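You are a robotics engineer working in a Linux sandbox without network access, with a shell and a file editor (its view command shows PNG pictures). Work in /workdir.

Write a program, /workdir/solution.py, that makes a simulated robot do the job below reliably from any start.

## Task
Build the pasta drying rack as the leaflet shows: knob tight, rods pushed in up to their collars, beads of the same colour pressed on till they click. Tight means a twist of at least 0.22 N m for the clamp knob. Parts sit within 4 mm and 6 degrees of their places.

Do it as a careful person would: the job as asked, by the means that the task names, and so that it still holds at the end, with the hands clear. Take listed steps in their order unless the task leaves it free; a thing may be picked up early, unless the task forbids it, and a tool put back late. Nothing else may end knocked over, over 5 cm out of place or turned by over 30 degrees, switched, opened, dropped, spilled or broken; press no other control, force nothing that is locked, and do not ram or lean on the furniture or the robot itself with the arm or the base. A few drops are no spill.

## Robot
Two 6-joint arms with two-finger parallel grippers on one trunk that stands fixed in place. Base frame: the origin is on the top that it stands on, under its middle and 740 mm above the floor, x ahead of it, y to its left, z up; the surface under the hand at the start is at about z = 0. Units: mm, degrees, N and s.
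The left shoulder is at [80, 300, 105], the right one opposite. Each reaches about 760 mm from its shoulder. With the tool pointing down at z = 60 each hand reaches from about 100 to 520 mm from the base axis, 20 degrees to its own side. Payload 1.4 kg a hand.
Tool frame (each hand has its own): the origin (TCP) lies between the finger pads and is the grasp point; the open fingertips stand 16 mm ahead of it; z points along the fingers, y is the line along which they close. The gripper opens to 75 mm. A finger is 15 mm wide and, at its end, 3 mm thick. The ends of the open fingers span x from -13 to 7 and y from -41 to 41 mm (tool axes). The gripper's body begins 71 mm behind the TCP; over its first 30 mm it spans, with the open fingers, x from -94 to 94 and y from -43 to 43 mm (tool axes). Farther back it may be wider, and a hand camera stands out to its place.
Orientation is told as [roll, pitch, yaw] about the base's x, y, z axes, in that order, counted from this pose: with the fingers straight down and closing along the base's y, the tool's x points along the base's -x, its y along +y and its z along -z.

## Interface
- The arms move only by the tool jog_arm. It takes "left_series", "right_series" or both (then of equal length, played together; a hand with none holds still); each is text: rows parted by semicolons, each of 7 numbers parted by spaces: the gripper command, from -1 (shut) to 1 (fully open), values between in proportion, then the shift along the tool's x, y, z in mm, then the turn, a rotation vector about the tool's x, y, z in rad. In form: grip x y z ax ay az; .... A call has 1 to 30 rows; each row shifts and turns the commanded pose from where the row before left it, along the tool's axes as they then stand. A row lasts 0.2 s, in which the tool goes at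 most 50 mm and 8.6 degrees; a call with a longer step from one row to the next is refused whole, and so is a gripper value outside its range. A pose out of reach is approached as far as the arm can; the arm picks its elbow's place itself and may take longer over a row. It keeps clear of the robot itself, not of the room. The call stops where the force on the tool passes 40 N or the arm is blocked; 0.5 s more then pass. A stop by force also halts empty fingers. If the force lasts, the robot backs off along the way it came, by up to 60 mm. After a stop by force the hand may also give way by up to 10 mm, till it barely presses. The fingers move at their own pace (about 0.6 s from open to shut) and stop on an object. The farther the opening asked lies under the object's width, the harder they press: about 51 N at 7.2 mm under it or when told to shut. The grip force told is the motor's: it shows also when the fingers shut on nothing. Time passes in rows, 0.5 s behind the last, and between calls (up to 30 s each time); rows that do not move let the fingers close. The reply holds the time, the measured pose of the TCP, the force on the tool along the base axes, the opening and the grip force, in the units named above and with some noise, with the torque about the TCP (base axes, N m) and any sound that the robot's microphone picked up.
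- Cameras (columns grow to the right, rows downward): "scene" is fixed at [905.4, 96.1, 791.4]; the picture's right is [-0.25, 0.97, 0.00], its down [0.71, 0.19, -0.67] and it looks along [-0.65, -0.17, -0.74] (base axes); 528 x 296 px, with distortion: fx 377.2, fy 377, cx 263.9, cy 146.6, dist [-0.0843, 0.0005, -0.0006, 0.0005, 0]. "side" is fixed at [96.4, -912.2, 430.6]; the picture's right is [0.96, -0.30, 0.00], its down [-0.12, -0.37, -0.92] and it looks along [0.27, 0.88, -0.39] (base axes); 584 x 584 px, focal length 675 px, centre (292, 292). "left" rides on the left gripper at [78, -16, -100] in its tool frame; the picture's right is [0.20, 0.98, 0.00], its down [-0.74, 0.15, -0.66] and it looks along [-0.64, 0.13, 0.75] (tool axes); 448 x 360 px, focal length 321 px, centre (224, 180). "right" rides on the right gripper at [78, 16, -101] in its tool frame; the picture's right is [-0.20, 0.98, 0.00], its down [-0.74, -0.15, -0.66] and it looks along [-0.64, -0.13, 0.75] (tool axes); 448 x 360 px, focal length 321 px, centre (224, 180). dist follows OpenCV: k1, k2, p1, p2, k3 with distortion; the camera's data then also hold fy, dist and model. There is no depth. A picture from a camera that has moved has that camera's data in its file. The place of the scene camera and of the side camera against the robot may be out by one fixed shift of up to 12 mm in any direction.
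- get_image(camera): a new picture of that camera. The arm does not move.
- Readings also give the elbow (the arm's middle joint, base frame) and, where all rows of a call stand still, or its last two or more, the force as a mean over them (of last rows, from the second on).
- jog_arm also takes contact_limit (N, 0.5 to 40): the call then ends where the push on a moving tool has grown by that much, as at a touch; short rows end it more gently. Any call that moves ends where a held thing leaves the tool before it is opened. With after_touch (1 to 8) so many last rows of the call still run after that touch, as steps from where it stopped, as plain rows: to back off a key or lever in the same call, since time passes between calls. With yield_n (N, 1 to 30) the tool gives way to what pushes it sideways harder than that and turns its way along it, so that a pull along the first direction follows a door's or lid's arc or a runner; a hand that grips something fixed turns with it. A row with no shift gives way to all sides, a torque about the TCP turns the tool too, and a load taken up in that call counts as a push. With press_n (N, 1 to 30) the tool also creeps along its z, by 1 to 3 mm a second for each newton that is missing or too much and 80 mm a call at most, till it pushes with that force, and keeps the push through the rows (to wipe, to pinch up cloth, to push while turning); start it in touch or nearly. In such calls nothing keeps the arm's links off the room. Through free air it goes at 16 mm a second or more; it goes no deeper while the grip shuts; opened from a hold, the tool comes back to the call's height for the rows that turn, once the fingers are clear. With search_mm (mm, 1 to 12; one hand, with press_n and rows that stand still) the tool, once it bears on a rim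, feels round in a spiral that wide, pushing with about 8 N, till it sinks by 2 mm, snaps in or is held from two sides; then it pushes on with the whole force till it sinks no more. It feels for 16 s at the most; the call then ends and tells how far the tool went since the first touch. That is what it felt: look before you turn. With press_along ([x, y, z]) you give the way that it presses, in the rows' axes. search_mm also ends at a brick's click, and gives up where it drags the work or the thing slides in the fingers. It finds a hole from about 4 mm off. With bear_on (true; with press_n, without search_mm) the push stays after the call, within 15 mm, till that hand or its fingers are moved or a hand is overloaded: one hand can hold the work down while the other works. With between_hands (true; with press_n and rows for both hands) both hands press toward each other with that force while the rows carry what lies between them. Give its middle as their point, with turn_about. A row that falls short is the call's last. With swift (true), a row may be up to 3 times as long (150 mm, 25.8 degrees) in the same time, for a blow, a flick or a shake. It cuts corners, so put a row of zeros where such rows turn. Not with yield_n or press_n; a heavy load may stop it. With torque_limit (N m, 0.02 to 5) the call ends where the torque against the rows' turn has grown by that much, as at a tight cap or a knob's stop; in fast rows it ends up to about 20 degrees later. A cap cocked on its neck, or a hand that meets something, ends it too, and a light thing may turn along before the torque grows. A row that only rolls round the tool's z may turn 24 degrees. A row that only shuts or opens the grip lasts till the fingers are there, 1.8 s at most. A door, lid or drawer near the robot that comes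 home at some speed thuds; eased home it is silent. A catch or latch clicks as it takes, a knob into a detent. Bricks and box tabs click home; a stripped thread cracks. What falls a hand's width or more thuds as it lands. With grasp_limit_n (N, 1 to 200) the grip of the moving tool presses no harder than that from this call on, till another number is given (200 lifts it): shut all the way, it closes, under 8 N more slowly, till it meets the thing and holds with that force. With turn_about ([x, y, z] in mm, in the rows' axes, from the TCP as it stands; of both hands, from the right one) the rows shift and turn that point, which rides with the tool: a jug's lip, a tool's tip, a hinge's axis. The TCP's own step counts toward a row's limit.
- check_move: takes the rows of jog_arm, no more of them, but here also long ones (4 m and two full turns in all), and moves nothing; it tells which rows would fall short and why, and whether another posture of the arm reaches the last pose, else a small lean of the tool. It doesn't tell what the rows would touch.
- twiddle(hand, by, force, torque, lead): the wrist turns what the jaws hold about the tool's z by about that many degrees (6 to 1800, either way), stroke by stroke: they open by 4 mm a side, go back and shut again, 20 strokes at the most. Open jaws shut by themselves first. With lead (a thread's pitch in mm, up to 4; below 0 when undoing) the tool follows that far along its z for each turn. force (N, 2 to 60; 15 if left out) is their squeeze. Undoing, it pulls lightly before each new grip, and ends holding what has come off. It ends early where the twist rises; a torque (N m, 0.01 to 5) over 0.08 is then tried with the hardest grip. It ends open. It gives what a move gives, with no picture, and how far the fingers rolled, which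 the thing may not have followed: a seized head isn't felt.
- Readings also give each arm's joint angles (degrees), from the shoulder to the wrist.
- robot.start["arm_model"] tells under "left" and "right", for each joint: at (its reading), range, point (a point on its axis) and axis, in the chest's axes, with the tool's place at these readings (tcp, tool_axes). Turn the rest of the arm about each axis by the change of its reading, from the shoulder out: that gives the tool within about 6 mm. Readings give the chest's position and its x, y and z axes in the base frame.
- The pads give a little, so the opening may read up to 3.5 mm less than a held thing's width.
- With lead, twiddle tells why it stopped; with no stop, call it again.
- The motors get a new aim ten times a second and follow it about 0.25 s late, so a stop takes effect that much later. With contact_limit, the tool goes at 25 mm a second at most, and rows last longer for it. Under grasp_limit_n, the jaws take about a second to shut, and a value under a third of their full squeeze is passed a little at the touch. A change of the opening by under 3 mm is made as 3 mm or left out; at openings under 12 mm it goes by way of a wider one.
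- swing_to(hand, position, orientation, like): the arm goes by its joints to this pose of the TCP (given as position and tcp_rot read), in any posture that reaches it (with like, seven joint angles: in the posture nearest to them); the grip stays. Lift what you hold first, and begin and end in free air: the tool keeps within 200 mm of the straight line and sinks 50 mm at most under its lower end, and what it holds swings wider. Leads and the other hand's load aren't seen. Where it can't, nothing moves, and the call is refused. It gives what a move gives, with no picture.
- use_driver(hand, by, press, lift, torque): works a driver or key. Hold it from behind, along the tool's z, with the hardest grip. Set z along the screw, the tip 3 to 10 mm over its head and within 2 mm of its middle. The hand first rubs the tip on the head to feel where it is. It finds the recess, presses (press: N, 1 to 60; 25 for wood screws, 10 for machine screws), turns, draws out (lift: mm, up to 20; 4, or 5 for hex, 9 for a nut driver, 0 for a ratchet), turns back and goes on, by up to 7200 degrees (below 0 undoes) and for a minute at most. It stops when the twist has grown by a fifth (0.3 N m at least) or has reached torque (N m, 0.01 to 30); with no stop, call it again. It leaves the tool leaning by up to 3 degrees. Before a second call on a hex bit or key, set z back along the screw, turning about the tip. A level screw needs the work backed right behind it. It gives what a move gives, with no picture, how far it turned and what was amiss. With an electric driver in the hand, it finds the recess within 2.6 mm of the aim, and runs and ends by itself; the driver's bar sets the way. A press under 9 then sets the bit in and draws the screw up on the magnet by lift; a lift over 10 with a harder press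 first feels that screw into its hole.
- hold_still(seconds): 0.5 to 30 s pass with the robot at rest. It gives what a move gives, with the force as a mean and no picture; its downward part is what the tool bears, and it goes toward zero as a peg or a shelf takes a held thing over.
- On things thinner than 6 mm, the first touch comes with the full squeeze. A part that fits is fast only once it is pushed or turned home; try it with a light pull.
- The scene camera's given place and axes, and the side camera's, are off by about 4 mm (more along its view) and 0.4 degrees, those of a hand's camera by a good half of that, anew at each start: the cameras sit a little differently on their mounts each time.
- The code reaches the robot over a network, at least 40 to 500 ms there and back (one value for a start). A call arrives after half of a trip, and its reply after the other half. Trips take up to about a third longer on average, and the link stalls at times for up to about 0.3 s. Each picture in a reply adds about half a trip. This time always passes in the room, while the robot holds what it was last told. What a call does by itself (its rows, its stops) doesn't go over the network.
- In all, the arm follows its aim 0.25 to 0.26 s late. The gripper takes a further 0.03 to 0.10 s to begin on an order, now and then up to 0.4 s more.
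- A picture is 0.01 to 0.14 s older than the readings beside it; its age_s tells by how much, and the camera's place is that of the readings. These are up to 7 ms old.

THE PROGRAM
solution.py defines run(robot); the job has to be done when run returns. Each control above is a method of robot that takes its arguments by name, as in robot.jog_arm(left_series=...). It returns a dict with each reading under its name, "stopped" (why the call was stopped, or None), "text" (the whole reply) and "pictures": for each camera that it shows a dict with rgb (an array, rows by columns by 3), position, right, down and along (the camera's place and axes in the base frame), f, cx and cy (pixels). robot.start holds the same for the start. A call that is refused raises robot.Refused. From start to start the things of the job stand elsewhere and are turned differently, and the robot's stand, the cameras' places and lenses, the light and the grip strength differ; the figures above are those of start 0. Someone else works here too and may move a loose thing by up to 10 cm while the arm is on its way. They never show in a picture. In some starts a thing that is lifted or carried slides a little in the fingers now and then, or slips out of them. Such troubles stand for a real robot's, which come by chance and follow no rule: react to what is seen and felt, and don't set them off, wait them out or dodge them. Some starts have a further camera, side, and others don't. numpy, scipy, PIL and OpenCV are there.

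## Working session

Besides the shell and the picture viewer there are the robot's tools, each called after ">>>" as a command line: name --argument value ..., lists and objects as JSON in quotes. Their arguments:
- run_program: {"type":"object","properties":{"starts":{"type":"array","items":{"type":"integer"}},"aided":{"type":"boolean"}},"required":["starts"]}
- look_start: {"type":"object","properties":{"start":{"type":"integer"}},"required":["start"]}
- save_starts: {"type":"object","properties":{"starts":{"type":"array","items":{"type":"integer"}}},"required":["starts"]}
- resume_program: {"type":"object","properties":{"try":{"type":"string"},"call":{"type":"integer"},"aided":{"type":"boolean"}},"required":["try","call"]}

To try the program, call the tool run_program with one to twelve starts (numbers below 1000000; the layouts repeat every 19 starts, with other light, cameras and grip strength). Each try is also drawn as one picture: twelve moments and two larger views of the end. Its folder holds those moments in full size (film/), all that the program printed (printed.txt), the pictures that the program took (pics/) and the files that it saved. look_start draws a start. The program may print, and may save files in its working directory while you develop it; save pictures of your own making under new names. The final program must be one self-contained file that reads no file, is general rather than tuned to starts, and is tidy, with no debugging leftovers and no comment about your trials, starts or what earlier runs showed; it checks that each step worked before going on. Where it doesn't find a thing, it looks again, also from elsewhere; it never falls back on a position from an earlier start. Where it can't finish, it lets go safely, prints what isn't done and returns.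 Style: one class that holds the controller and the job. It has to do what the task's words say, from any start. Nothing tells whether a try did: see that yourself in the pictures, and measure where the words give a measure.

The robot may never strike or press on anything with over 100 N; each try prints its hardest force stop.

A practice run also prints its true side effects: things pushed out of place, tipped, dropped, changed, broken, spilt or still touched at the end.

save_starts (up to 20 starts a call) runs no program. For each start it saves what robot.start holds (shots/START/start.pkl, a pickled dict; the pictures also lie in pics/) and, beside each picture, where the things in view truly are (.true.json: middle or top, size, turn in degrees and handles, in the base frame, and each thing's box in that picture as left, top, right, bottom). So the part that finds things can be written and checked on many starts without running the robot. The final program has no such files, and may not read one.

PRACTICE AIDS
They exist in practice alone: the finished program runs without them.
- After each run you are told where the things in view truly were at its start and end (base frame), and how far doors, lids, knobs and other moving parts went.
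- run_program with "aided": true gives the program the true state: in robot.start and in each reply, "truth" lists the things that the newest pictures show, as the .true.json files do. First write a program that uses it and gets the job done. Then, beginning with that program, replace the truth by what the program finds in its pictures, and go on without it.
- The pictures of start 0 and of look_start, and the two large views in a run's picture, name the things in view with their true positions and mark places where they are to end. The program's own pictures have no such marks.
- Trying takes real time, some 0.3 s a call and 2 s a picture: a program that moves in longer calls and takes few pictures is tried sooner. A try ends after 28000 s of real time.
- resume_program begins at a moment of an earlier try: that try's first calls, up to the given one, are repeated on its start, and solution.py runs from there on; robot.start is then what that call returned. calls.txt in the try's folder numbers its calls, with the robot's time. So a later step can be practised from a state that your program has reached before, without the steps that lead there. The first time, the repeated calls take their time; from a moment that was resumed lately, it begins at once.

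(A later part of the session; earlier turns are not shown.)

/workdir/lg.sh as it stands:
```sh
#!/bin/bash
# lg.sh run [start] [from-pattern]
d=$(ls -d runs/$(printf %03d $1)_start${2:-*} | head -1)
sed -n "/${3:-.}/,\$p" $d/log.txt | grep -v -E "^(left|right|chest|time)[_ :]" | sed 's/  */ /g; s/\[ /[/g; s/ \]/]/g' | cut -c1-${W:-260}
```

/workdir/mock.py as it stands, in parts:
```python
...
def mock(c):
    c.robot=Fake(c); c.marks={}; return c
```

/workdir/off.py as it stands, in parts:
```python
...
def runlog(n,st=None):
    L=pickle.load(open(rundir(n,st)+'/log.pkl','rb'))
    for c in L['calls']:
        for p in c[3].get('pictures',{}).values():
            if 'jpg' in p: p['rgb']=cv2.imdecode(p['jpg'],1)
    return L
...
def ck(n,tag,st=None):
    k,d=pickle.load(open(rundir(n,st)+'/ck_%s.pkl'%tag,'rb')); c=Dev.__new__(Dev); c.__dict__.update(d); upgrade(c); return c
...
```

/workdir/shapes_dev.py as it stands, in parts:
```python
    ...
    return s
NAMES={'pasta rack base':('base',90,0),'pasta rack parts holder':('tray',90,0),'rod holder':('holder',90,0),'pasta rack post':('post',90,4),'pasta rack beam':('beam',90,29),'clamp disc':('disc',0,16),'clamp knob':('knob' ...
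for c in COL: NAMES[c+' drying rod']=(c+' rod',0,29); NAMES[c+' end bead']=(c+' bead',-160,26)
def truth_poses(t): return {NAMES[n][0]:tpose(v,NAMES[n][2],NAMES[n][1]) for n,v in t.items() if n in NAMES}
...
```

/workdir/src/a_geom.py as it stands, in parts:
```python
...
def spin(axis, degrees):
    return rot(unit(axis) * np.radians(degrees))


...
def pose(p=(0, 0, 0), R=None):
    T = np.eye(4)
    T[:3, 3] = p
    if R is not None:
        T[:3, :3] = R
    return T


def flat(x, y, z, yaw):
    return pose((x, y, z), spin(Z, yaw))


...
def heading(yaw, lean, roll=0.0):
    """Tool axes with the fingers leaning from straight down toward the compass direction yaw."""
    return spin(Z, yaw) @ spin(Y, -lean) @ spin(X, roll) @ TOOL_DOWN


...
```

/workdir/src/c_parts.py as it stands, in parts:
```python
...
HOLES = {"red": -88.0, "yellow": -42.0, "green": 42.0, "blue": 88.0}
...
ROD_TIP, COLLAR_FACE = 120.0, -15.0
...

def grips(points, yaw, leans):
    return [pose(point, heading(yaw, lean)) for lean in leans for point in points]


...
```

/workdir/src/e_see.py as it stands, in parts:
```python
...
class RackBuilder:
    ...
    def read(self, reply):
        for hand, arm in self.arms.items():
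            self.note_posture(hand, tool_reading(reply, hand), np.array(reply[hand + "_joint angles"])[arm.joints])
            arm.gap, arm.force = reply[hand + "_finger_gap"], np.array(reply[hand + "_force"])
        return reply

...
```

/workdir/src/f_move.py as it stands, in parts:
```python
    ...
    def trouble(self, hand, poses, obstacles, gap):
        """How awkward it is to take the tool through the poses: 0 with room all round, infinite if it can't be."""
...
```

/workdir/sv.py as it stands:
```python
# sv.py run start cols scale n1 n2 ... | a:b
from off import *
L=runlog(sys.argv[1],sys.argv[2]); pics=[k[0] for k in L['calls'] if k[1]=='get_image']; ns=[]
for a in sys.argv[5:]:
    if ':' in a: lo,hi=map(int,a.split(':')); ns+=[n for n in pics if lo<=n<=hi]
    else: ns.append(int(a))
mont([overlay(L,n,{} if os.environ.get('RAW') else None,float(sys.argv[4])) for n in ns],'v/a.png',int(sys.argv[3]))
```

```bash
cd /workdir && W=190 ./lg.sh 29 5 | sed 's/pasta rack//; s/drying rod//; s/TRUTH//; s/tilt//;s/end bead/B/' | awk '/^ *(beam|blue) +(B )?\[/{printf "%s", substr($0,1,match($0,/\[[0-9.]+, [0-9.]+\] @/)-1); p=1; next} {if(p)print ""; p=0; print}'; python3 sv.py 29 5 3 1.2 300:400
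```

```text
#318 t642 PIC left
 blue bead True m0.80 n27 d[0. -0.9 0.2] [0.3 -0. -0.1] -> [304.6 275.2 55.9] y-1.3 t0.3
[-0.9 -0. 10.4] y90.0 t150.0
cost 1.8354374788698857 [0. 119. -0.] y0.0 t20.0
#319 t646 l 9r d[81.2 -138.1 90.3] at[385.9 143.1 154.7] dq[-0.1 -1.1 1.5 -1.1 0.2 1.] F[-3.8 1. -2.9] M[-0.06, 0.02, 0.0] g19.5 
#320 t646 PIC right
 beam True m0.87 n102 d[0.3 -0.3 -0.2] [0.1 0. 0.] -> [314.9 -35.4 150.9] y6.4 t1.5
 blue rod True m0.87 n87 d[-0. -0.1 0.2] [-0.2 0. -0.1] -> [402.5 -26.5 149.8] y6.3 t19.7
#321 t646 PIC left
 beam True m0.75 n110 d[-0.7 0. 0.] [0.4 0. -0.] -> [314.6 -35.3 151.] y6.4 t1.4
 blue rod True m0.71 n39 d[-0.4 0.2 -0.2] [-0.1 0. 0.4] -> [401.9 -26.3 149.6] y6.4 t19.6
 blue bead True m0.72 n26 d[0. -0.5 -0.2] [0.2 -0. 0.1] -> [387.3 137.1 146.4] y5.2 t1.3
  blue  [400.0, -26.0, 151.0] yaw 180.0  91   blue B [386.0, 138.0, 148.0] yaw 86.0  91 
rel [2.5 164.1 0.] y-0.8 t19.8
#322 t649 l 6r d[-0.4 -22.6 1.8] at[386.4 120.8 156.6] dq[0.1 -0.8 1.3 -1.4 0.3 0.9] F[-1.4 1.3 -0.2] M[-0.03, 0.01, -0.04] g19.5 
#323 t649 PIC right
 beam True m0.88 n103 d[-0. -0.2 -0.1] [0.1 0. -0.] -> [314.5 -35.4 151.] y6.4 t1.4
 blue rod True m0.87 n87 d[0. -0.1 0.2] [-0.2 0. -0.1] -> [401.9 -26.4 149.7] y6.4 t19.6
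#324 t649 PIC left
 beam True m0.80 n117 d[-0.8 -0.7 0.1] [0.3 -0.1 0.] -> [314.3 -35.4 151.] y6.4 t1.3
 blue rod True m0.79 n29 d[-0.3 0.1 -0.3] [-0.1 0. 0.1] -> [401.7 -26.4 149.6] y6.4 t19.5
 blue bead True m0.69 n27 d[0. 0. 0.1] [0.1 0. -0.] -> [387.6 114.6 148.4] y5.9 t1.6
  blue  [400.0, -26.0, 151.0] yaw 180.0  91   blue B [386.0, 115.0, 150.0] yaw 89.0  92 
rel [1.3 141.6 2.1] y0.0 t19.8
=== CHECKPOINT bead_over 324
#325 t649 PIC right
 blue rod True m0.87 n87 d[0. -0.1 0.2] [-0.2 0. -0.1] -> [401.7 -26.4 149.6] y6.4 t19.5
#326 t649 PIC left
 blue rod True m0.84 n29 d[-0.1 0.1 -0.2] [-0.1 0. 0.2] -> [401.6 -26.3 149.6] y6.4 t19.5
 blue bead True m0.70 n27 d[0. 0. 0.1] [0.1 0. -0.] -> [387.6 114.6 148.5] y5.9 t1.6
#327 t653 l 4r d[1. -7.5 0.3] at[388.1 113.4 157.1] dq[0. -0.5 1.1 -1.1 0.1 1.] F[-0.6 -0.3 -0.5] M[0.04, 0.07, -0.02] g19.5 
#328 t654 l 3r d[-0.9 -0.6 -2.] at[387.2 112.8 155.1] dq[0. -0.8 1.6 -0.9 0.2 0.7] F[-0.5 0.3 0.6] M[-0.01, 0.02, 0.01] g19.5 
#329 t655 l 2r d[-0.1 0.4 0.1] at[387.1 113.2 155.2] dq[0. -1.2 1.6 -0.6 0.2 0.6] F[1.4 -0.5 0.2] M[0.05, 0.01, 0.01] g19.5 
#330 t657 l 6r d[0.3 -10.4 -0.5] at[387.4 102.8 154.8] dq[0.2 -0.7 1. -1. 0.1 1.2] F[-2. 1.3 -1.1] M[0.03, 0.03, 0.03] g19.5 
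entered True
REL [0.3 123.7 0.1] y-0.2 t19.8
   beam [313.0, -37.0, 151.0] yaw -83.0  0   blue  [400.0, -26.0, 151.0] yaw 180.0  91   blue B [387.0, 98.0, 148.0] yaw 92.0  91 
=== CHECKPOINT bead_on 330
#331 t658 l 2r d[1.8 -4.8 1.] at[389.1 98. 155.8] dq[0.3 -1.1 1.4 -2.1 -1. 0.7] F[-2.7 2.3 -2.5] M[0.0, -0.03, -0.02] g19.5 
#331 t658 r 2r d[0.1 0.6 0.4] at[406.4 -79.2 150.9] dq[0.3 -0.3 0.1 -1. -1.4 -0.2] F[-0.2 -1.1 0.5] M[0.05, -0.04, 0.04] g8.6 
F 2
REL [1.5 118. -0.6] y-0.6 t19.7
   beam [313.0, -37.0, 151.0] yaw -83.0  0   blue  [400.0, -27.0, 151.0] yaw -179.0  91   blue B [388.0, 93.0, 149.0] yaw 97.0  92 
#332 t660 l 3r d[-0.2 -0.2 0.4] at[388.9 97.8 156.2] dq[0.5 -1.3 1.4 -3.1 -2.5 0.5] F[0.1 3.4 -0.1] M[0.03, -0.05, -0.03] g19.5 
#332 t660 r 2r d[0. -0.1 0.1] at[406.4 -79.3 151.] dq[1.2 0.1 -0.4 -2. -3.2 -0.2] F[4.9 -2.9 2.2] M[0.0, 0.07, 0.09] g8.6 
F 4
REL [0.7 117.9 -0.2] y-0.6 t19.6
   beam [312.0, -36.0, 151.0] yaw -83.0  0   blue  [400.0, -26.0, 151.0] yaw -179.0  91   blue B [388.0, 93.0, 149.0] yaw 100.0  92 
#333 t661 l 3r d[0.2 -0.1 0.2] at[389.1 97.7 156.4] dq[0.9 -1.2 1.1 -4.4 -4.1 0.5] F[0.5 5.2 0.] M[0.03, -0.02, 0.0] g19.5 
#333 t661 r 2r d[-0.2 0.8 0.] at[406.2 -78.5 151.] dq[1.8 0.3 -0.7 -3. -4.8 -0.4] F[2. -6.6 0.7] M[-0.01, 0.05, -0.01] g8.6 
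F 6
REL [1.3 117. -0.6] y-0.7 t19.5
   beam [313.0, -36.0, 151.0] yaw -83.0  0   blue  [400.0, -26.0, 151.0] yaw -179.0  91   blue B [388.0, 94.0, 149.0] yaw 104.0  92 
#334 t663 l 4r d[-1. 0.4 0.] at[388.1 98.1 156.4] dq[1.2 -1.1 0.8 -6. -5.8 0.5] F[3. 6.4 -0.5] M[-0.01, -0.06, 0.0] g19.5 
#334 t663 r 2r d[-0.4 1.4 0.2] at[405.8 -77.1 151.2] dq[2.1 0.1 -0.5 -4.3 -6.6 -0.3] F[2.4 -5.9 1.8] M[0.01, 0.02, -0.01] g8.6 
F 8
REL [1.3 116. -0.8] y-1.0 t19.6
   beam [312.0, -35.0, 151.0] yaw -84.0  1   blue  [399.0, -25.0, 151.0] yaw -180.0  91   blue B [387.0, 95.0, 149.0] yaw 100.0  92 
#335 t664 l 3r d[-0.1 -0.5 -0.4] at[388. 97.6 156.] dq[1.7 -0.9 0.3 -7. -7.2 0.5] F[-2.1 10.1 -2.7] M[0.09, 0.04, 0.01] g19.5 
#335 t664 r 2r d[0.2 0.7 -0.5] at[405.9 -76.4 150.7] dq[2.3 0.2 -0.5 -5.3 -8.2 -0.2] F[2.2 -7. 2.4] M[-0.07, 0.06, -0.09] g8.6 
F 10
REL [1.4 114.8 -1.2] y-1.3 t19.6
   beam [312.0, -34.0, 151.0] yaw -84.0  1   blue  [400.0, -25.0, 150.0] yaw -179.0  91   blue B [387.0, 95.0, 148.0] yaw 102.0  92 
#336 t666 l 5r d[0.3 -0.6 0.6] at[388.3 97. 156.6] dq[2.4 -0.6 -0.1 -9.4 -9.5 0.7] F[-2.2 12.3 -2.7] M[0.12, -0.05, 0.03] g19.5 
#336 t666 r 3r d[0. 0.9 0.2] at[406. -75.4 151.] dq[3.1 0.3 -0.7 -6.9 -10.5 0.] F[-0.1 -13. -0.8] M[0.01, -0.01, -0.06] g8.6 
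F 13
REL [1.2 113.2 -1.7] y-1.6 t19.6
   beam [312.0, -34.0, 151.0] yaw -84.0  1   blue  [400.0, -25.0, 151.0] yaw -179.0  91   blue B [388.0, 95.0, 149.0] yaw 103.0  92 
#337 t668 l 5r d[0.2 -0.9 0.5] at[388.5 96.1 157.] dq[2.9 -0.7 -0.1 -11.7 -11.8 1.] F[-3. 14.1 -1.] M[0.26, -0.02, -0.01] g19.5 heard: snap
#337 t668 r 4r d[-0.2 1.2 0.3] at[405.7 -74.2 151.3] dq[3.8 0.1 -0.7 -8.8 -13. -0.2] F[2.8 -13.6 1.2] M[-0.08, 0.0, 0.02] g8.6 heard: snap
F 16
REL [1.3 111. -2.1] y-1.5 t19.6
   beam [312.0, -33.0, 151.0] yaw -84.0  1   blue  [400.0, -24.0, 151.0] yaw -179.0  91   blue B [388.0, 94.0, 149.0] yaw 99.0  92 
#338 t670 l 6r d[0.3 -1.1 0.1] at[388.8 95.1 157.1] dq[3.8 -0.8 -0.3 -14.3 -14.9 0.9] F[0. 16.1 2.] M[0.32, 0.04, 0.01] g19.5 
#338 t670 r 5r d[0.2 1.5 0.3] at[405.9 -72.7 151.6] dq[4.7 -0.1 -0.7 -10.8 -16.3 -0.4] F[3.9 -16.5 1.1] M[-0.1, 0.0, -0.01] g8.6 
F 20
REL [1.4 108.4 -3.] y-1.8 t19.8
   beam [312.0, -33.0, 151.0] yaw -84.0  1   blue  [400.0, -24.0, 151.0] yaw -179.0  91   blue B [388.0, 94.0, 149.0] yaw 101.0  92 
#339 t673 l 14r d[-0.7 5.1 -1.1] at[388. 100.2 156.] dq[-0.1 -1.1 1.5 -0.3 0.5 0.8] F[1.8 -1. 0.3] M[0.07, 0.03, -0.01] g19.5 
#339 t673 r 15r d[0.2 -4.8 -0.3] at[406.2 -77.6 151.3] dq[0.1 -0.4 0.4 0.3 0.3 -0.1] F[2.1 1.5 2.5] M[-0.08, 0.02, -0.03] g8.6 
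REL [1.4 118.7 -1.1] y-0.8 t19.7
   beam [312.0, -33.0, 151.0] yaw -84.0  1   blue  [400.0, -24.0, 151.0] yaw -179.0  91   blue B [387.0, 94.0, 149.0] yaw 97.0  92 
#340 t673 PIC right
 beam True m0.87 n96 d[-0.4 0.9 0.9] [0.1 -0.1 0.2] -> [314.2 -35.3 151.2] y6.4 t1.2
 blue rod True m0.87 n87 d[-0. -0.1 0.2] [-0.3 0. -0.] -> [401.7 -24.4 150.] y6.7 t19.7
#341 t673 PIC left
 beam True m0.84 n114 d[-0.6 1. -0.3] [-0.2 -0.4 -0.3] -> [314. -35.1 151.1] y6.4 t1.2
 blue rod True m0.88 n23 d[0.3 -0. 0.1] [0. -0. -0.] -> [401.7 -24.4 150.1] y6.7 t19.7
 blue bead True m0.71 n27 d[-0.1 0.3 0.2] [-0. 0. -0.1] -> [388.8 93.8 147.5] y5.7 t2.0
=== CHECKPOINT pressed 341
```

View /workdir/v/a.png

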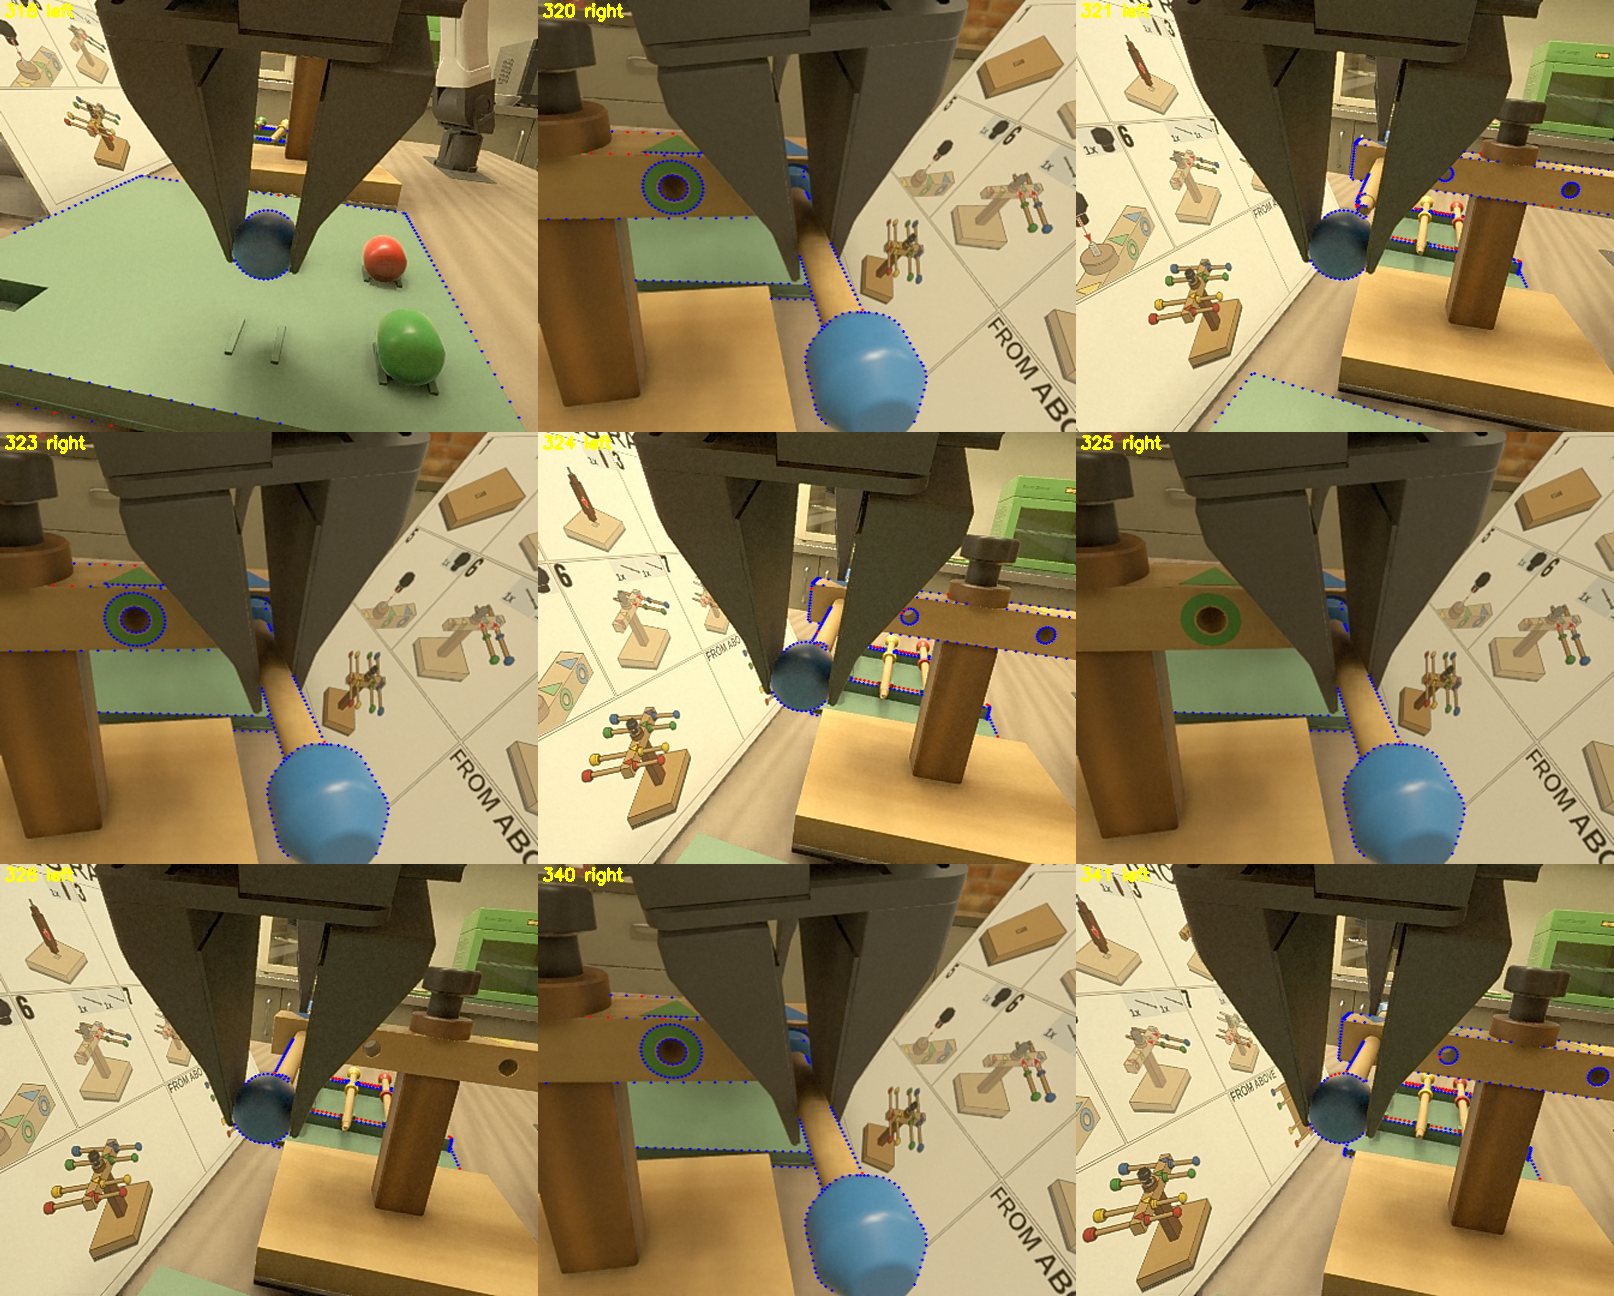

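```bash
cd /workdir
cat > t32.py <<'EOF'
from mock import *
import time
c=mock(ck(25,'lim0.7',5))
L=runlog(29,5); print([k for k in L['calls'][-5][3] if not k.startswith(('left','right'))], L['calls'][-5][3].get('heard'))
def best(hand,poses_for,gap,leans,rolls):
    b=(np.inf,None)
    for lean in leans:
        for roll in rolls:
            t=c.trouble(hand,poses_for(lean,roll),[],gap)
            if t<b[0]: b=(t,(lean,roll))
            if t<.5: return b
    return b
def rod(B,x): return best('right',lambda l,r:[B@pose((x,-d,0),spin(Y,r))@pose((0,-45,0),heading(90,l)) for d in (150,75,0)],16,(30,20,10,0,40),(0,15,-15,30,-30,45))
def bead(B,x): return best('left',lambda l,r:[B@pose((x,119+d,0),spin(Y,r))@pose((0,6,9),heading(-90,l)) for d in (35,0)],26,(30,20,10,0,40),(0,15,-15,30,-30,45))
t=time.time()
for yaw in (-15,0,10,20,30):
    print('yaw',yaw,' x=',*range(230,420,20))
    for y in (40,0,-40,-80,-120):
        row=[]
        for x in range(230,420,20):
            B=flat(x,y,151,yaw); v=[rod(B,-88)[0],rod(B,88)[0],bead(B,-88)[0],bead(B,88)[0]]
            row.append(''.join('.' if u<1 else 'o' if u<6 else 'x' if u<99 else '#' for u in v))
        print('%5d'%y,*row)
print(time.time()-t)
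EOF
python3 t32.py
```

```text
['stopped', 'text', 'time', 'chest position', 'chest axes', 'heard', 'truth', 'pictures'] snap
yaw -15  x= 230 250 270 290 310 330 350 370 390 410
   40 .... .... .... .... .... .... .... .... .... ....
    0 #... x... x... o... o... .... .... .... .... ....
  -40 #... #... #... #... x... .... .... .... .... ....
  -80 #... #... #... x... o... .... .... .... .... ....
 -120 #... #... #... #... o... .... .... .... .... ....
yaw 0  x= 230 250 270 290 310 330 350 370 390 410
   40 ..o. .... .... .... .... .... .... .... .... ....
    0 x... .... .... .... .... .... .... .... .... ....
  -40 x... o... .... .... .... .... .... .... .... ....
  -80 #... x... o... .... .... .... .... .... .... ....
 -120 #... #... o... .... .... .... .... .... .... ....
yaw 10  x= 230 250 270 290 310 330 350 370 390 410
   40 ..#. ..#. ..o. .... .... .... .... .... .... ....
    0 .... .... .... .... .... .... .... .... .... ....
  -40 o... .... .... .... .... .... .... .... .... ....
  -80 o... .... .... .... .... .... .... .... .... ....
 -120 x... o... .... .... .... .... .... .... .... ....
yaw 20  x= 230 250 270 290 310 330 350 370 390 410
   40 ..x. ..o. ..o. .... .... .... .... .... .... ....
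    0 .... .... .... .... .... .... .... .... .... ....
  -40 .... .... .... .... .... .... .... .... .... ....
  -80 .... .... .... .... .... .... .... .... .... ....
 -120 x... x... x... o... o... o... o... o... o... o...
yaw 30  x= 230 250 270 290 310 330 350 370 390 410
   40 ..o. .... .... .... .... .... .... .... .... ....
    0 .... .... .... .... .... .... .... .... .... ....
  -40 .... .... .... .... .... .... .... .... .... o...
  -80 o... o... o... o... o... o... o... o... x... x...
 -120 #... #... #... #o.. #o.. #o.. #o.. #o.. #o.. #o..
17.717188358306885
```

```bash
cd /workdir && tail -42 runs/012_start5/solution.py | cut -c1-220; W=170 ./lg.sh 12 5 "CHECKPOINT survey" | grep -v PIC | head -70
```

```text
        n, d = pickle.load(open(RESUME, 'rb')); c = Dev.__new__(Dev); c.__dict__.update(d); c.robot = Rec(robot, n)
        if 'left_position' in robot.start: c.read(robot.start)
        c.marks = {}
    else: c = Dev(Rec(robot))
    try: script(c)
    except BaseException: say(traceback.format_exc()); print(traceback.format_exc()[-700:])
    c.dump(); print('calls', c.robot.n, 'pics', sum(k[1] == 'get_image' for k in c.robot.calls), 'cpu %.0f' % time.process_time())
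KEEP = True; RESUME = None; CKS = True
def script(c): c.build()
def st(c,ref,h='left'):
    a=c.arms[h]; say('     q',a.q,'off',(c.place(h)-ref)[:3,3],np.degrees(rotvec(c.place(h)[:3,:3]@ref[:3,:3].T)))
def mount(c,name,target,seat,depth,tip,over,see,hands=('left',)):
    way=[(0,0,0),(0,0,depth+5),(0,0,over+8)]
    hand,grasp=c.plan_grasp(name,list(hands),c.place(target)@seat,way,[target])
    say('grasp',hand,grasp[:3,3],angle(grasp[:3,2],-Z))
    ok=c.pick(hand,name,grasp); say('picked',ok); c.mark(name+'_up')
    assert ok
    cost,goal=c.best_goal(hand,name,c.things[name].local,c.place(target)@seat,way,[target])
    local=inv(c.place(target))@goal
    say('watch',c.watch(hand,name,shifted(goal,(depth+5)*Z),apply(c.place(target),see),230,70))
    c.look(OTHER[hand],target)
    assert c.travel(hand,c.tool_for(name,shifted(c.place(target)@local,(over+8)*Z)))
    if over>depth:
        for eye in HANDS: c.look(eye,target,name)
        c.move(hand,c.tool_for(name,shifted(c.place(target)@local,(depth+5)*Z)),8,contact_limit=10)
    say('line',c.line_up(hand,name,target,shifted(local,(depth+5)*Z),tip,Z))
    c.mark(name+'_over')
    goal=c.tool_for(name,c.place(target)@local)
    c.correct(hand,shifted(goal,-2*Z),4,contact_limit=10); st(c,goal,hand)
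    for eye in HANDS: c.look(eye,target,name)
    say('rel',fmt(inv(c.place(target))@c.place(name)))
    c.mark(name+'_in')
    return hand,local
def script(c):
    c.survey(); c.mark('survey')
    for name,target,z,depth,tip,over,see in (('post','base',6,24,(0,0,0),30,[(0,0,30),(0,0,55)]),
        ('beam','post',145,24,(0,0,-13),50,[(0,0,150),(0,0,175)]),('disc','post',158,23,(0,0,0),23,[(0,0,165),(0,0,190)])):
        hand,local=mount(c,name,target,pose((0,0,z)),depth,tip,over,see)
        c.let_go(hand,name,target,local,doubt((.5,.5,2),1))
        for eye in HANDS: c.look(eye,'base','post',name)
        say('rel',fmt(inv(c.place(target))@c.place(name))); c.mark(name+'_done')
    mount(c,'knob','post',pose((0,0,181)),0,(0,0,0),0,[(0,0,175),(0,0,195)])
=== CHECKPOINT survey 30
grasp left [0. 0. 116.] 32.0
#31 t71 l 1r d[0.5 -0.1 -0.7] at[274.9 144.4 130.9] e[-0.4 0.4 -0.3] F[-0.6 0.3 -0.2] M[-0.06, 0.03, -0.03] gap56.1/0 
#32 t73 l 8r d[110.6 131.6 32.8] at[385.4 276. 163.7] e[-1.5 0.3 1.4] F[-2.7 -0.2 -1.5] M[0.03, -0.03, 0.02] gap56.1/0 
 post True m0.70 n196 d[-0.6 -2.9 -0.7] [-0.2 0.2 -0.4] -> [413.6 276.3 3.7] y-0.6 t0.1
#34 t76 l 7r d[16.6 -0.3 -27.5] at[402.4 276.7 136.6] e[-1.4 0.4 1.7] F[0.8 0.2 0.1] M[0.03, 0.01, 0.03] gap56.1/0 
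 post True m0.66 n179 d[0.3 -0.4 -0.6] [0. 0.1 0.6] -> [414. 276.2 3.7] y-0.5 t0.1
#36 t78 l 5r d[11. -1.1 -14.5] at[413.4 275.9 122.3] e[-0.4 -0.1 2.5] F[-0.1 -0.6 0.] M[0.01, 0.04, 0.01] gap56.1/0 
#37 t79 l 1r d[-0.2 0.1 -3.8] at[413.2 276.1 118.5] e[-0.9 -0.1 0.8] F[-3.7 -1.4 -1.3] M[0.01, -0.08, 0.01] gap56.1/0 
#38 t80 l 1r d[0.1 0.1 -0.2] at[413.3 276.1 118.3] e[-0.9 -0.3 0.1] F[-2. -0.1 -0.6] M[0.0, -0.02, -0.01] gap56.1/0 
#39 t81 l 1r d[0.2 0. 0.3] at[413.5 276.2 118.6] e[-1.1 -0.1 -0.7] F[-1.5 0.3 -1.3] M[0.02, -0.02, 0.01] gap56.1/0 
#40 t82 l 1r d[0.3 0.2 0.2] at[413.8 276.3 118.8] e[-0.7 0.1 -0.4] F[-1.1 -0.5 0.] M[-0.01, 0.03, 0.01] gap25.4/50 
#41 t84 l 6r d[-3.7 0.2 24.1] at[410.1 276.5 143.] e[-3.7 -0.3 -5.8] F[-0.6 -0.1 -2.] M[0.01, -0.01, 0.02] gap25.4/50 
 post True m0.89 n99 d[1.6 0.1 -0.4] [0.3 -0.9 -0.3] -> [409.7 276.8 27.3] y-0.4 t0.3
picked True
=== CHECKPOINT post_up 42
#43 t90 r 18r d[9.5 25.8 28.] at[275.3 -179.7 158.6] e[0.1 -0.4 -0.4] F[-1.5 0.5 -0.2] M[-0.01, -0.01, -0.06] gap74.9/0 
watch True
 base True m0.83 n233 d[0.6 1.2 0.3] [0.3 0.3 0.] -> [313.1 -36.2 0.2] y7.3 t0.1
#45 t94 l 14r d[-98.6 -311.4 13.7] at[312. -34.5 156.9] e[-1.8 1.5 -2.9] F[-1.4 2.5 -2.4] M[-0.06, 0.09, -0.02] gap25.4/50 
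 base True m0.99 n45 d[-1.3 -0.3 1.7] [-0.3 -0. -0.] -> [313.1 -36.3 0.3] y7.3 t0.1
 post True m0.82 n100 d[-0.2 -0.3 -0.] [0. 0. -0.2] -> [310.4 -32.9 39.7] y7.1 t1.2
 base True m0.82 n206 d[0.1 0.3 0.2] [0.2 0.2 0.] -> [313.3 -36.1 0.3] y7.3 t0.2
 post True m0.81 n185 d[0.8 1.2 -1.3] [0.1 1.2 1.4] -> [310.9 -32.7 39.] y8.0 t1.9
#48 t96 l 3r {'contact_limit': 10} d[-2. -1.9 -8.5] at[312. -35.9 146.4] e[-1.3 0.7 -4.8] F[2.2 -3.5 1.5] M[0.03, 0.04, -0.02] gap25.4/50 
 base True m0.82 n195 d[0. 0.2 0.1] [0.2 0.1 -0.] -> [313.5 -36.1 0.3] y7.3 t0.2
 post True m0.80 n159 d[0.3 1.6 -1.3] [0. 0.5 0.8] -> [309.8 -33.7 30.] y7.8 t1.8
 base True m0.98 n49 d[0.1 0. 0.2] [-0.1 -0. 0.] -> [313.4 -36.1 0.3] y7.3 t0.2
 post True m0.84 n99 d[0.1 -0.1 0.2] [-0. -0.1 -0.] -> [309.7 -33.7 29.9] y7.8 t1.8
#51 t98 l 2r d[0.4 -1.1 2.8] at[312.6 -36.8 148.7] e[-1.6 0.4 -6.4] F[-0.5 -0.7 -2.1] M[-0.04, -0.03, 0.03] gap25.4/50 
#52 t99 l 1r d[-0.4 -0.2 1.7] at[312.2 -37. 150.3] e[-2.4 -0. -6.9] F[1. -0.2 -0.8] M[0.02, 0.04, -0.01] gap25.4/50 
#53 t100 l 1r d[-0. 1.1 1.8] at[312.2 -35.9 152.2] e[-3.1 0.7 -5.5] F[-0.9 3.5 -3.6] M[-0.04, -0.03, -0.05] gap25.4/50 
#54 t101 l 1r d[0.7 -0.8 3.] at[312.9 -36.7 155.2] e[-2.6 0.8 -2.5] F[-1.5 1.5 -2.3] M[-0.03, -0.03, -0.03] gap25.4/50 
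 base True m0.81 n205 d[-0.1 0.1 0.2] [0.2 0.1 -0.] -> [313.5 -36. 0.3] y7.3 t0.2
 post True m0.81 n184 d[0.4 1.7 -1.2] [0.1 0.3 0.5] -> [313.9 -36.3 38.9] y7.5 t0.1
 base True m0.99 n45 d[0.2 -0. 0.2] [-0.1 -0. 0.1] -> [313.5 -36. 0.3] y7.3 t0.2
 post True m0.84 n98 d[0.1 -0.1 0.1] [-0. -0.2 -0.1] -> [313.9 -36.5 38.9] y7.5 t0.2
#57 t103 l 1r d[0.2 0.2 -3.2] at[313.2 -36.6 151.7] e[-2.5 0.9 -3.] F[0.6 -1.4 -0.5] M[0.02, 0.02, -0.01] gap25.4/50 
line True
=== CHECKPOINT post_over 57
#58 t106 l 10r {'contact_limit': 10} d[0.1 -0. -28.5] at[313.3 -36.6 123.2] e[-2. 1.6 0.1] F[1.4 -3. 2.1] M[0.03, 0.09, 0.06] gap25.4/50 
 q [59.98 24.02 76.19 64.85 120.67 61.78] off [0.26 -0.09 0.87] [0.01 -0.18 0.13]
 base True m0.99 n55 d[0. -0.2 0.1] [-0.2 0. -0.] -> [313.4 -36.2 0.3] y7.2 t0.2
 post True m0.81 n98 d[0.1 -0.1 0.1] [-0. -0.1 -0.] -> [313.8 -35.8 7.2] y7.4 t0.3
 base True m0.80 n175 d[-0.1 0.1 0.1] [0.1 0. -0.] -> [313.4 -36.2 0.4] y7.2 t0.2
 post True m0.81 n98 d[0.2 0.7 -0.1] [-0.2 0.1 0.2] -> [313.7 -35.7 7.2] y7.4 t0.3
rel [0.4 0.4 6.9] y0.2 t0.2
=== CHECKPOINT post_in 60
#61 t108 l 1r d[-0.2 -0. -0.1] at[312.8 -36.5 123.1] e[-0.6 -0.3 -0.2] F[0.1 -0.1 0.2] M[-0.01, 0.01, -0.04] gap25.4/50 
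#62 t109 l 1r d[-0.3 0.3 -0.4] at[312.6 -36.1 122.7] e[-1. 0. -0.5] F[-0.3 -0.6 0.7] M[0.03, 0.0, -0.01] gap56.4/0 
#63 t111 l 7r d[-23.4 -2.3 34.2] at[289.1 -38.4 157.] e[-0.4 -0.2 -3.6] F[1.6 -3.1 0.9] M[-0.02, 0.02, -0.06] gap56.4/0 
 base True m0.99 n54 d[-0.3 0.1 0.1] [-0.1 0.1 -0.] -> [313.4 -36.2 0.4] y7.2 t0.2
 post True m0.70 n195 d[-0.4 0. -0.1] [-0.2 -0.1 -0.3] -> [313.3 -36.1 6.2] y7.0 t0.1
 post True m0.68 n195 d[-0.3 -0. 0.2] [-0. -0. 0.1] -> [313.2 -36.1 6.3] y7.0 t0.1
 base True m0.79 n174 d[-0.1 0.1 0.1] [0.1 0. -0.] -> [313.4 -36.2 0.4] y7.2 t0.2
 post True m0.82 n148 d[0.7 1. -0.5] [-0.4 0.5 0.9] -> [313.5 -36. 6.3] y7.4 t0.1
 post True m0.83 n148 d[0.4 1. -0.3] [-0.4 0.3 0.6] -> [313.5 -35.9 6.3] y7.6 t0.2
rel [0.2 0.3 6.] y0.4 t0.3
=== CHECKPOINT post_done 65
Traceback (most recent call last):
 File "solution.py", line 1453, in run
 try: script(c)
 ~~~~~~^^^
 File "solution.py", line 1486, in script
 hand,local=mount(c,name,target,pose((0,0,z)),depth,tip,over,see)
 ~~~~~^^^^^^^^^^^^^^^^^^^^^^^^^^^^^^^^^^^^^^^^^^^^^^^^
 File "solution.py", line 1463, in mount
 say('grasp',hand,grasp[:3,3],angle(grasp[:3,2],-Z))
 ~~~~~^^^^^^
TypeError: 'NoneType' object is not subscriptable
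```

```bash
cd /workdir && python3 - <<'EOF'
s=open('src/c_parts.py').read()
i=s.index('def grips(')
s=s[:i]+'''def grips(point, yaws, leans):
    return [pose(point, heading(yaw, lean)) for yaw in yaws for lean in leans]


def new_kind(hands, widths, opening, axes, sames, grasps, holds=()):
    """How a kind of part is handled.

    widths: its size between the jaws along each of its axes; opening: how much wider the jaws open for it;
    axes: those that the jaws square; sames: the turns about the first axis that leave it looking the same;
    grasps: the tool's poses on it for fitting it, best first; holds: further ones, for laying it down anew."""
    return SimpleNamespace(hands=hands, widths=np.array(widths), opening=opening, axes=axes, grasps=grasps,
                           holds=[*holds, *grasps], sames=[pose(R=spin(axes[0], turn)) for turn in sames])


def kind_of(name):
    return KINDS[name.split()[-1]]


def width_in(name, grasp):
    return np.linalg.norm(kind_of(name).widths * grasp[:3, 1])


def new_seat(parent, place, way, tip, depth, over, probe):
    """Where a part sits on its parent and the way by which it goes there.

    Its tip meets the parent a depth before the seat; it is clear of it farther off than over."""
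    return SimpleNamespace(parent=parent, local=pose(place), way=way, tip=np.array(tip), depth=depth, over=over,
                           probe=probe)


APPROACH = 50.0
KINDS = {
    "post": new_kind(("left", "right"), (34.6, 25.5, 0), 28, (Z, X), (0, 180),
                     grips((0, 0, 116), (0, 90), (25, 32, 40, 18))),
    "beam": new_kind(("left", "right"), (0, 30, 26), 26, (X, Z), (0,), grips((0, 0, 7), [0], (32, 38, 43, 25)),
                     grips((0, 0, 7), (0, 180), (0, 15))),
    "disc": new_kind(("left", "right"), (37, 37, 12), 19, (Z,), range(0, 360, 15), grips((-8, 0, 18.8), [0], (30, 38))),
    "knob": new_kind(("left", "right"), (32, 32, 30), 22, (Z,), range(0, 360, 15), grips((-4, 0, 25), [0], (35, 42, 28))),
    "rod": new_kind(("right",), (10, 0, 10), 20, (Y,), range(0, 360, 10), grips((0, -48, 1), [90], (30, 20, 10, 40, 0))),
    "bead": new_kind(("left",), (20.5, 21, 20.5), 20, (Y,), range(0, 360, 10), grips((0, 6, 9), [-90], (30, 20, 10, 40))),
}
COLOURS = ("blue", "green", "yellow", "red")
SEATS = {
    "post": new_seat("base", (0, 0, 8), -Z, (0, 0, 0), 22, 22, 7),
    "beam": new_seat("post", (0, 0, 143), -Z, (0, 0, -13), 25, 51, 7),
    "disc": new_seat("post", (0, 0, 156), -Z, (0, 0, 0), 25, 25, 7),
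    "knob": new_seat("post", (0, 0, 168), -Z, (0, 0, 0), 13, 13, 7),
    **{colour + " rod": new_seat("beam", (HOLES[colour], 0, 0), Y, (0, ROD_TIP, 0), 135, 135, 11) for colour in COLOURS},
    **{colour + " bead": new_seat(colour + " rod", (0, 119, 0), -Y, (0, -11, 0), 12, 25, 9) for colour in COLOURS},
}
'''
open('src/c_parts.py','w').write(s)
EOF
grep -n "liking\|KINDS" src/*.py mock.py | grep -v c_parts
```

```text
src/h_hands.py:8:        kind, obstacles = KINDS[name.split()[-1]], self.obstacles(hand, [name, OTHER[hand], *but])
src/h_hands.py:10:                                 kind.width + 6) + kind.liking(goal @ same @ inv(held_as), self.arms[hand]), goal @ same)
src/h_hands.py:16:        kind, lying, best = KINDS[name.split()[-1]], self.place(name), (np.inf, None, None)
src/h_hands.py:24:                total = cost + kind.liking(T, self.arms[hand])
src/h_hands.py:33:        kind, local = KINDS[name.split()[-1]], inv(self.place(hand)) @ self.place(name)
src/h_hands.py:45:        kind, arm = KINDS[name.split()[-1]], self.arms[hand]
src/h_hands.py:113:        self.set_gap(hand, KINDS[name.split()[-1]].gap)
mock.py:23:                kind=KINDS.get(n.split()[-1])
```

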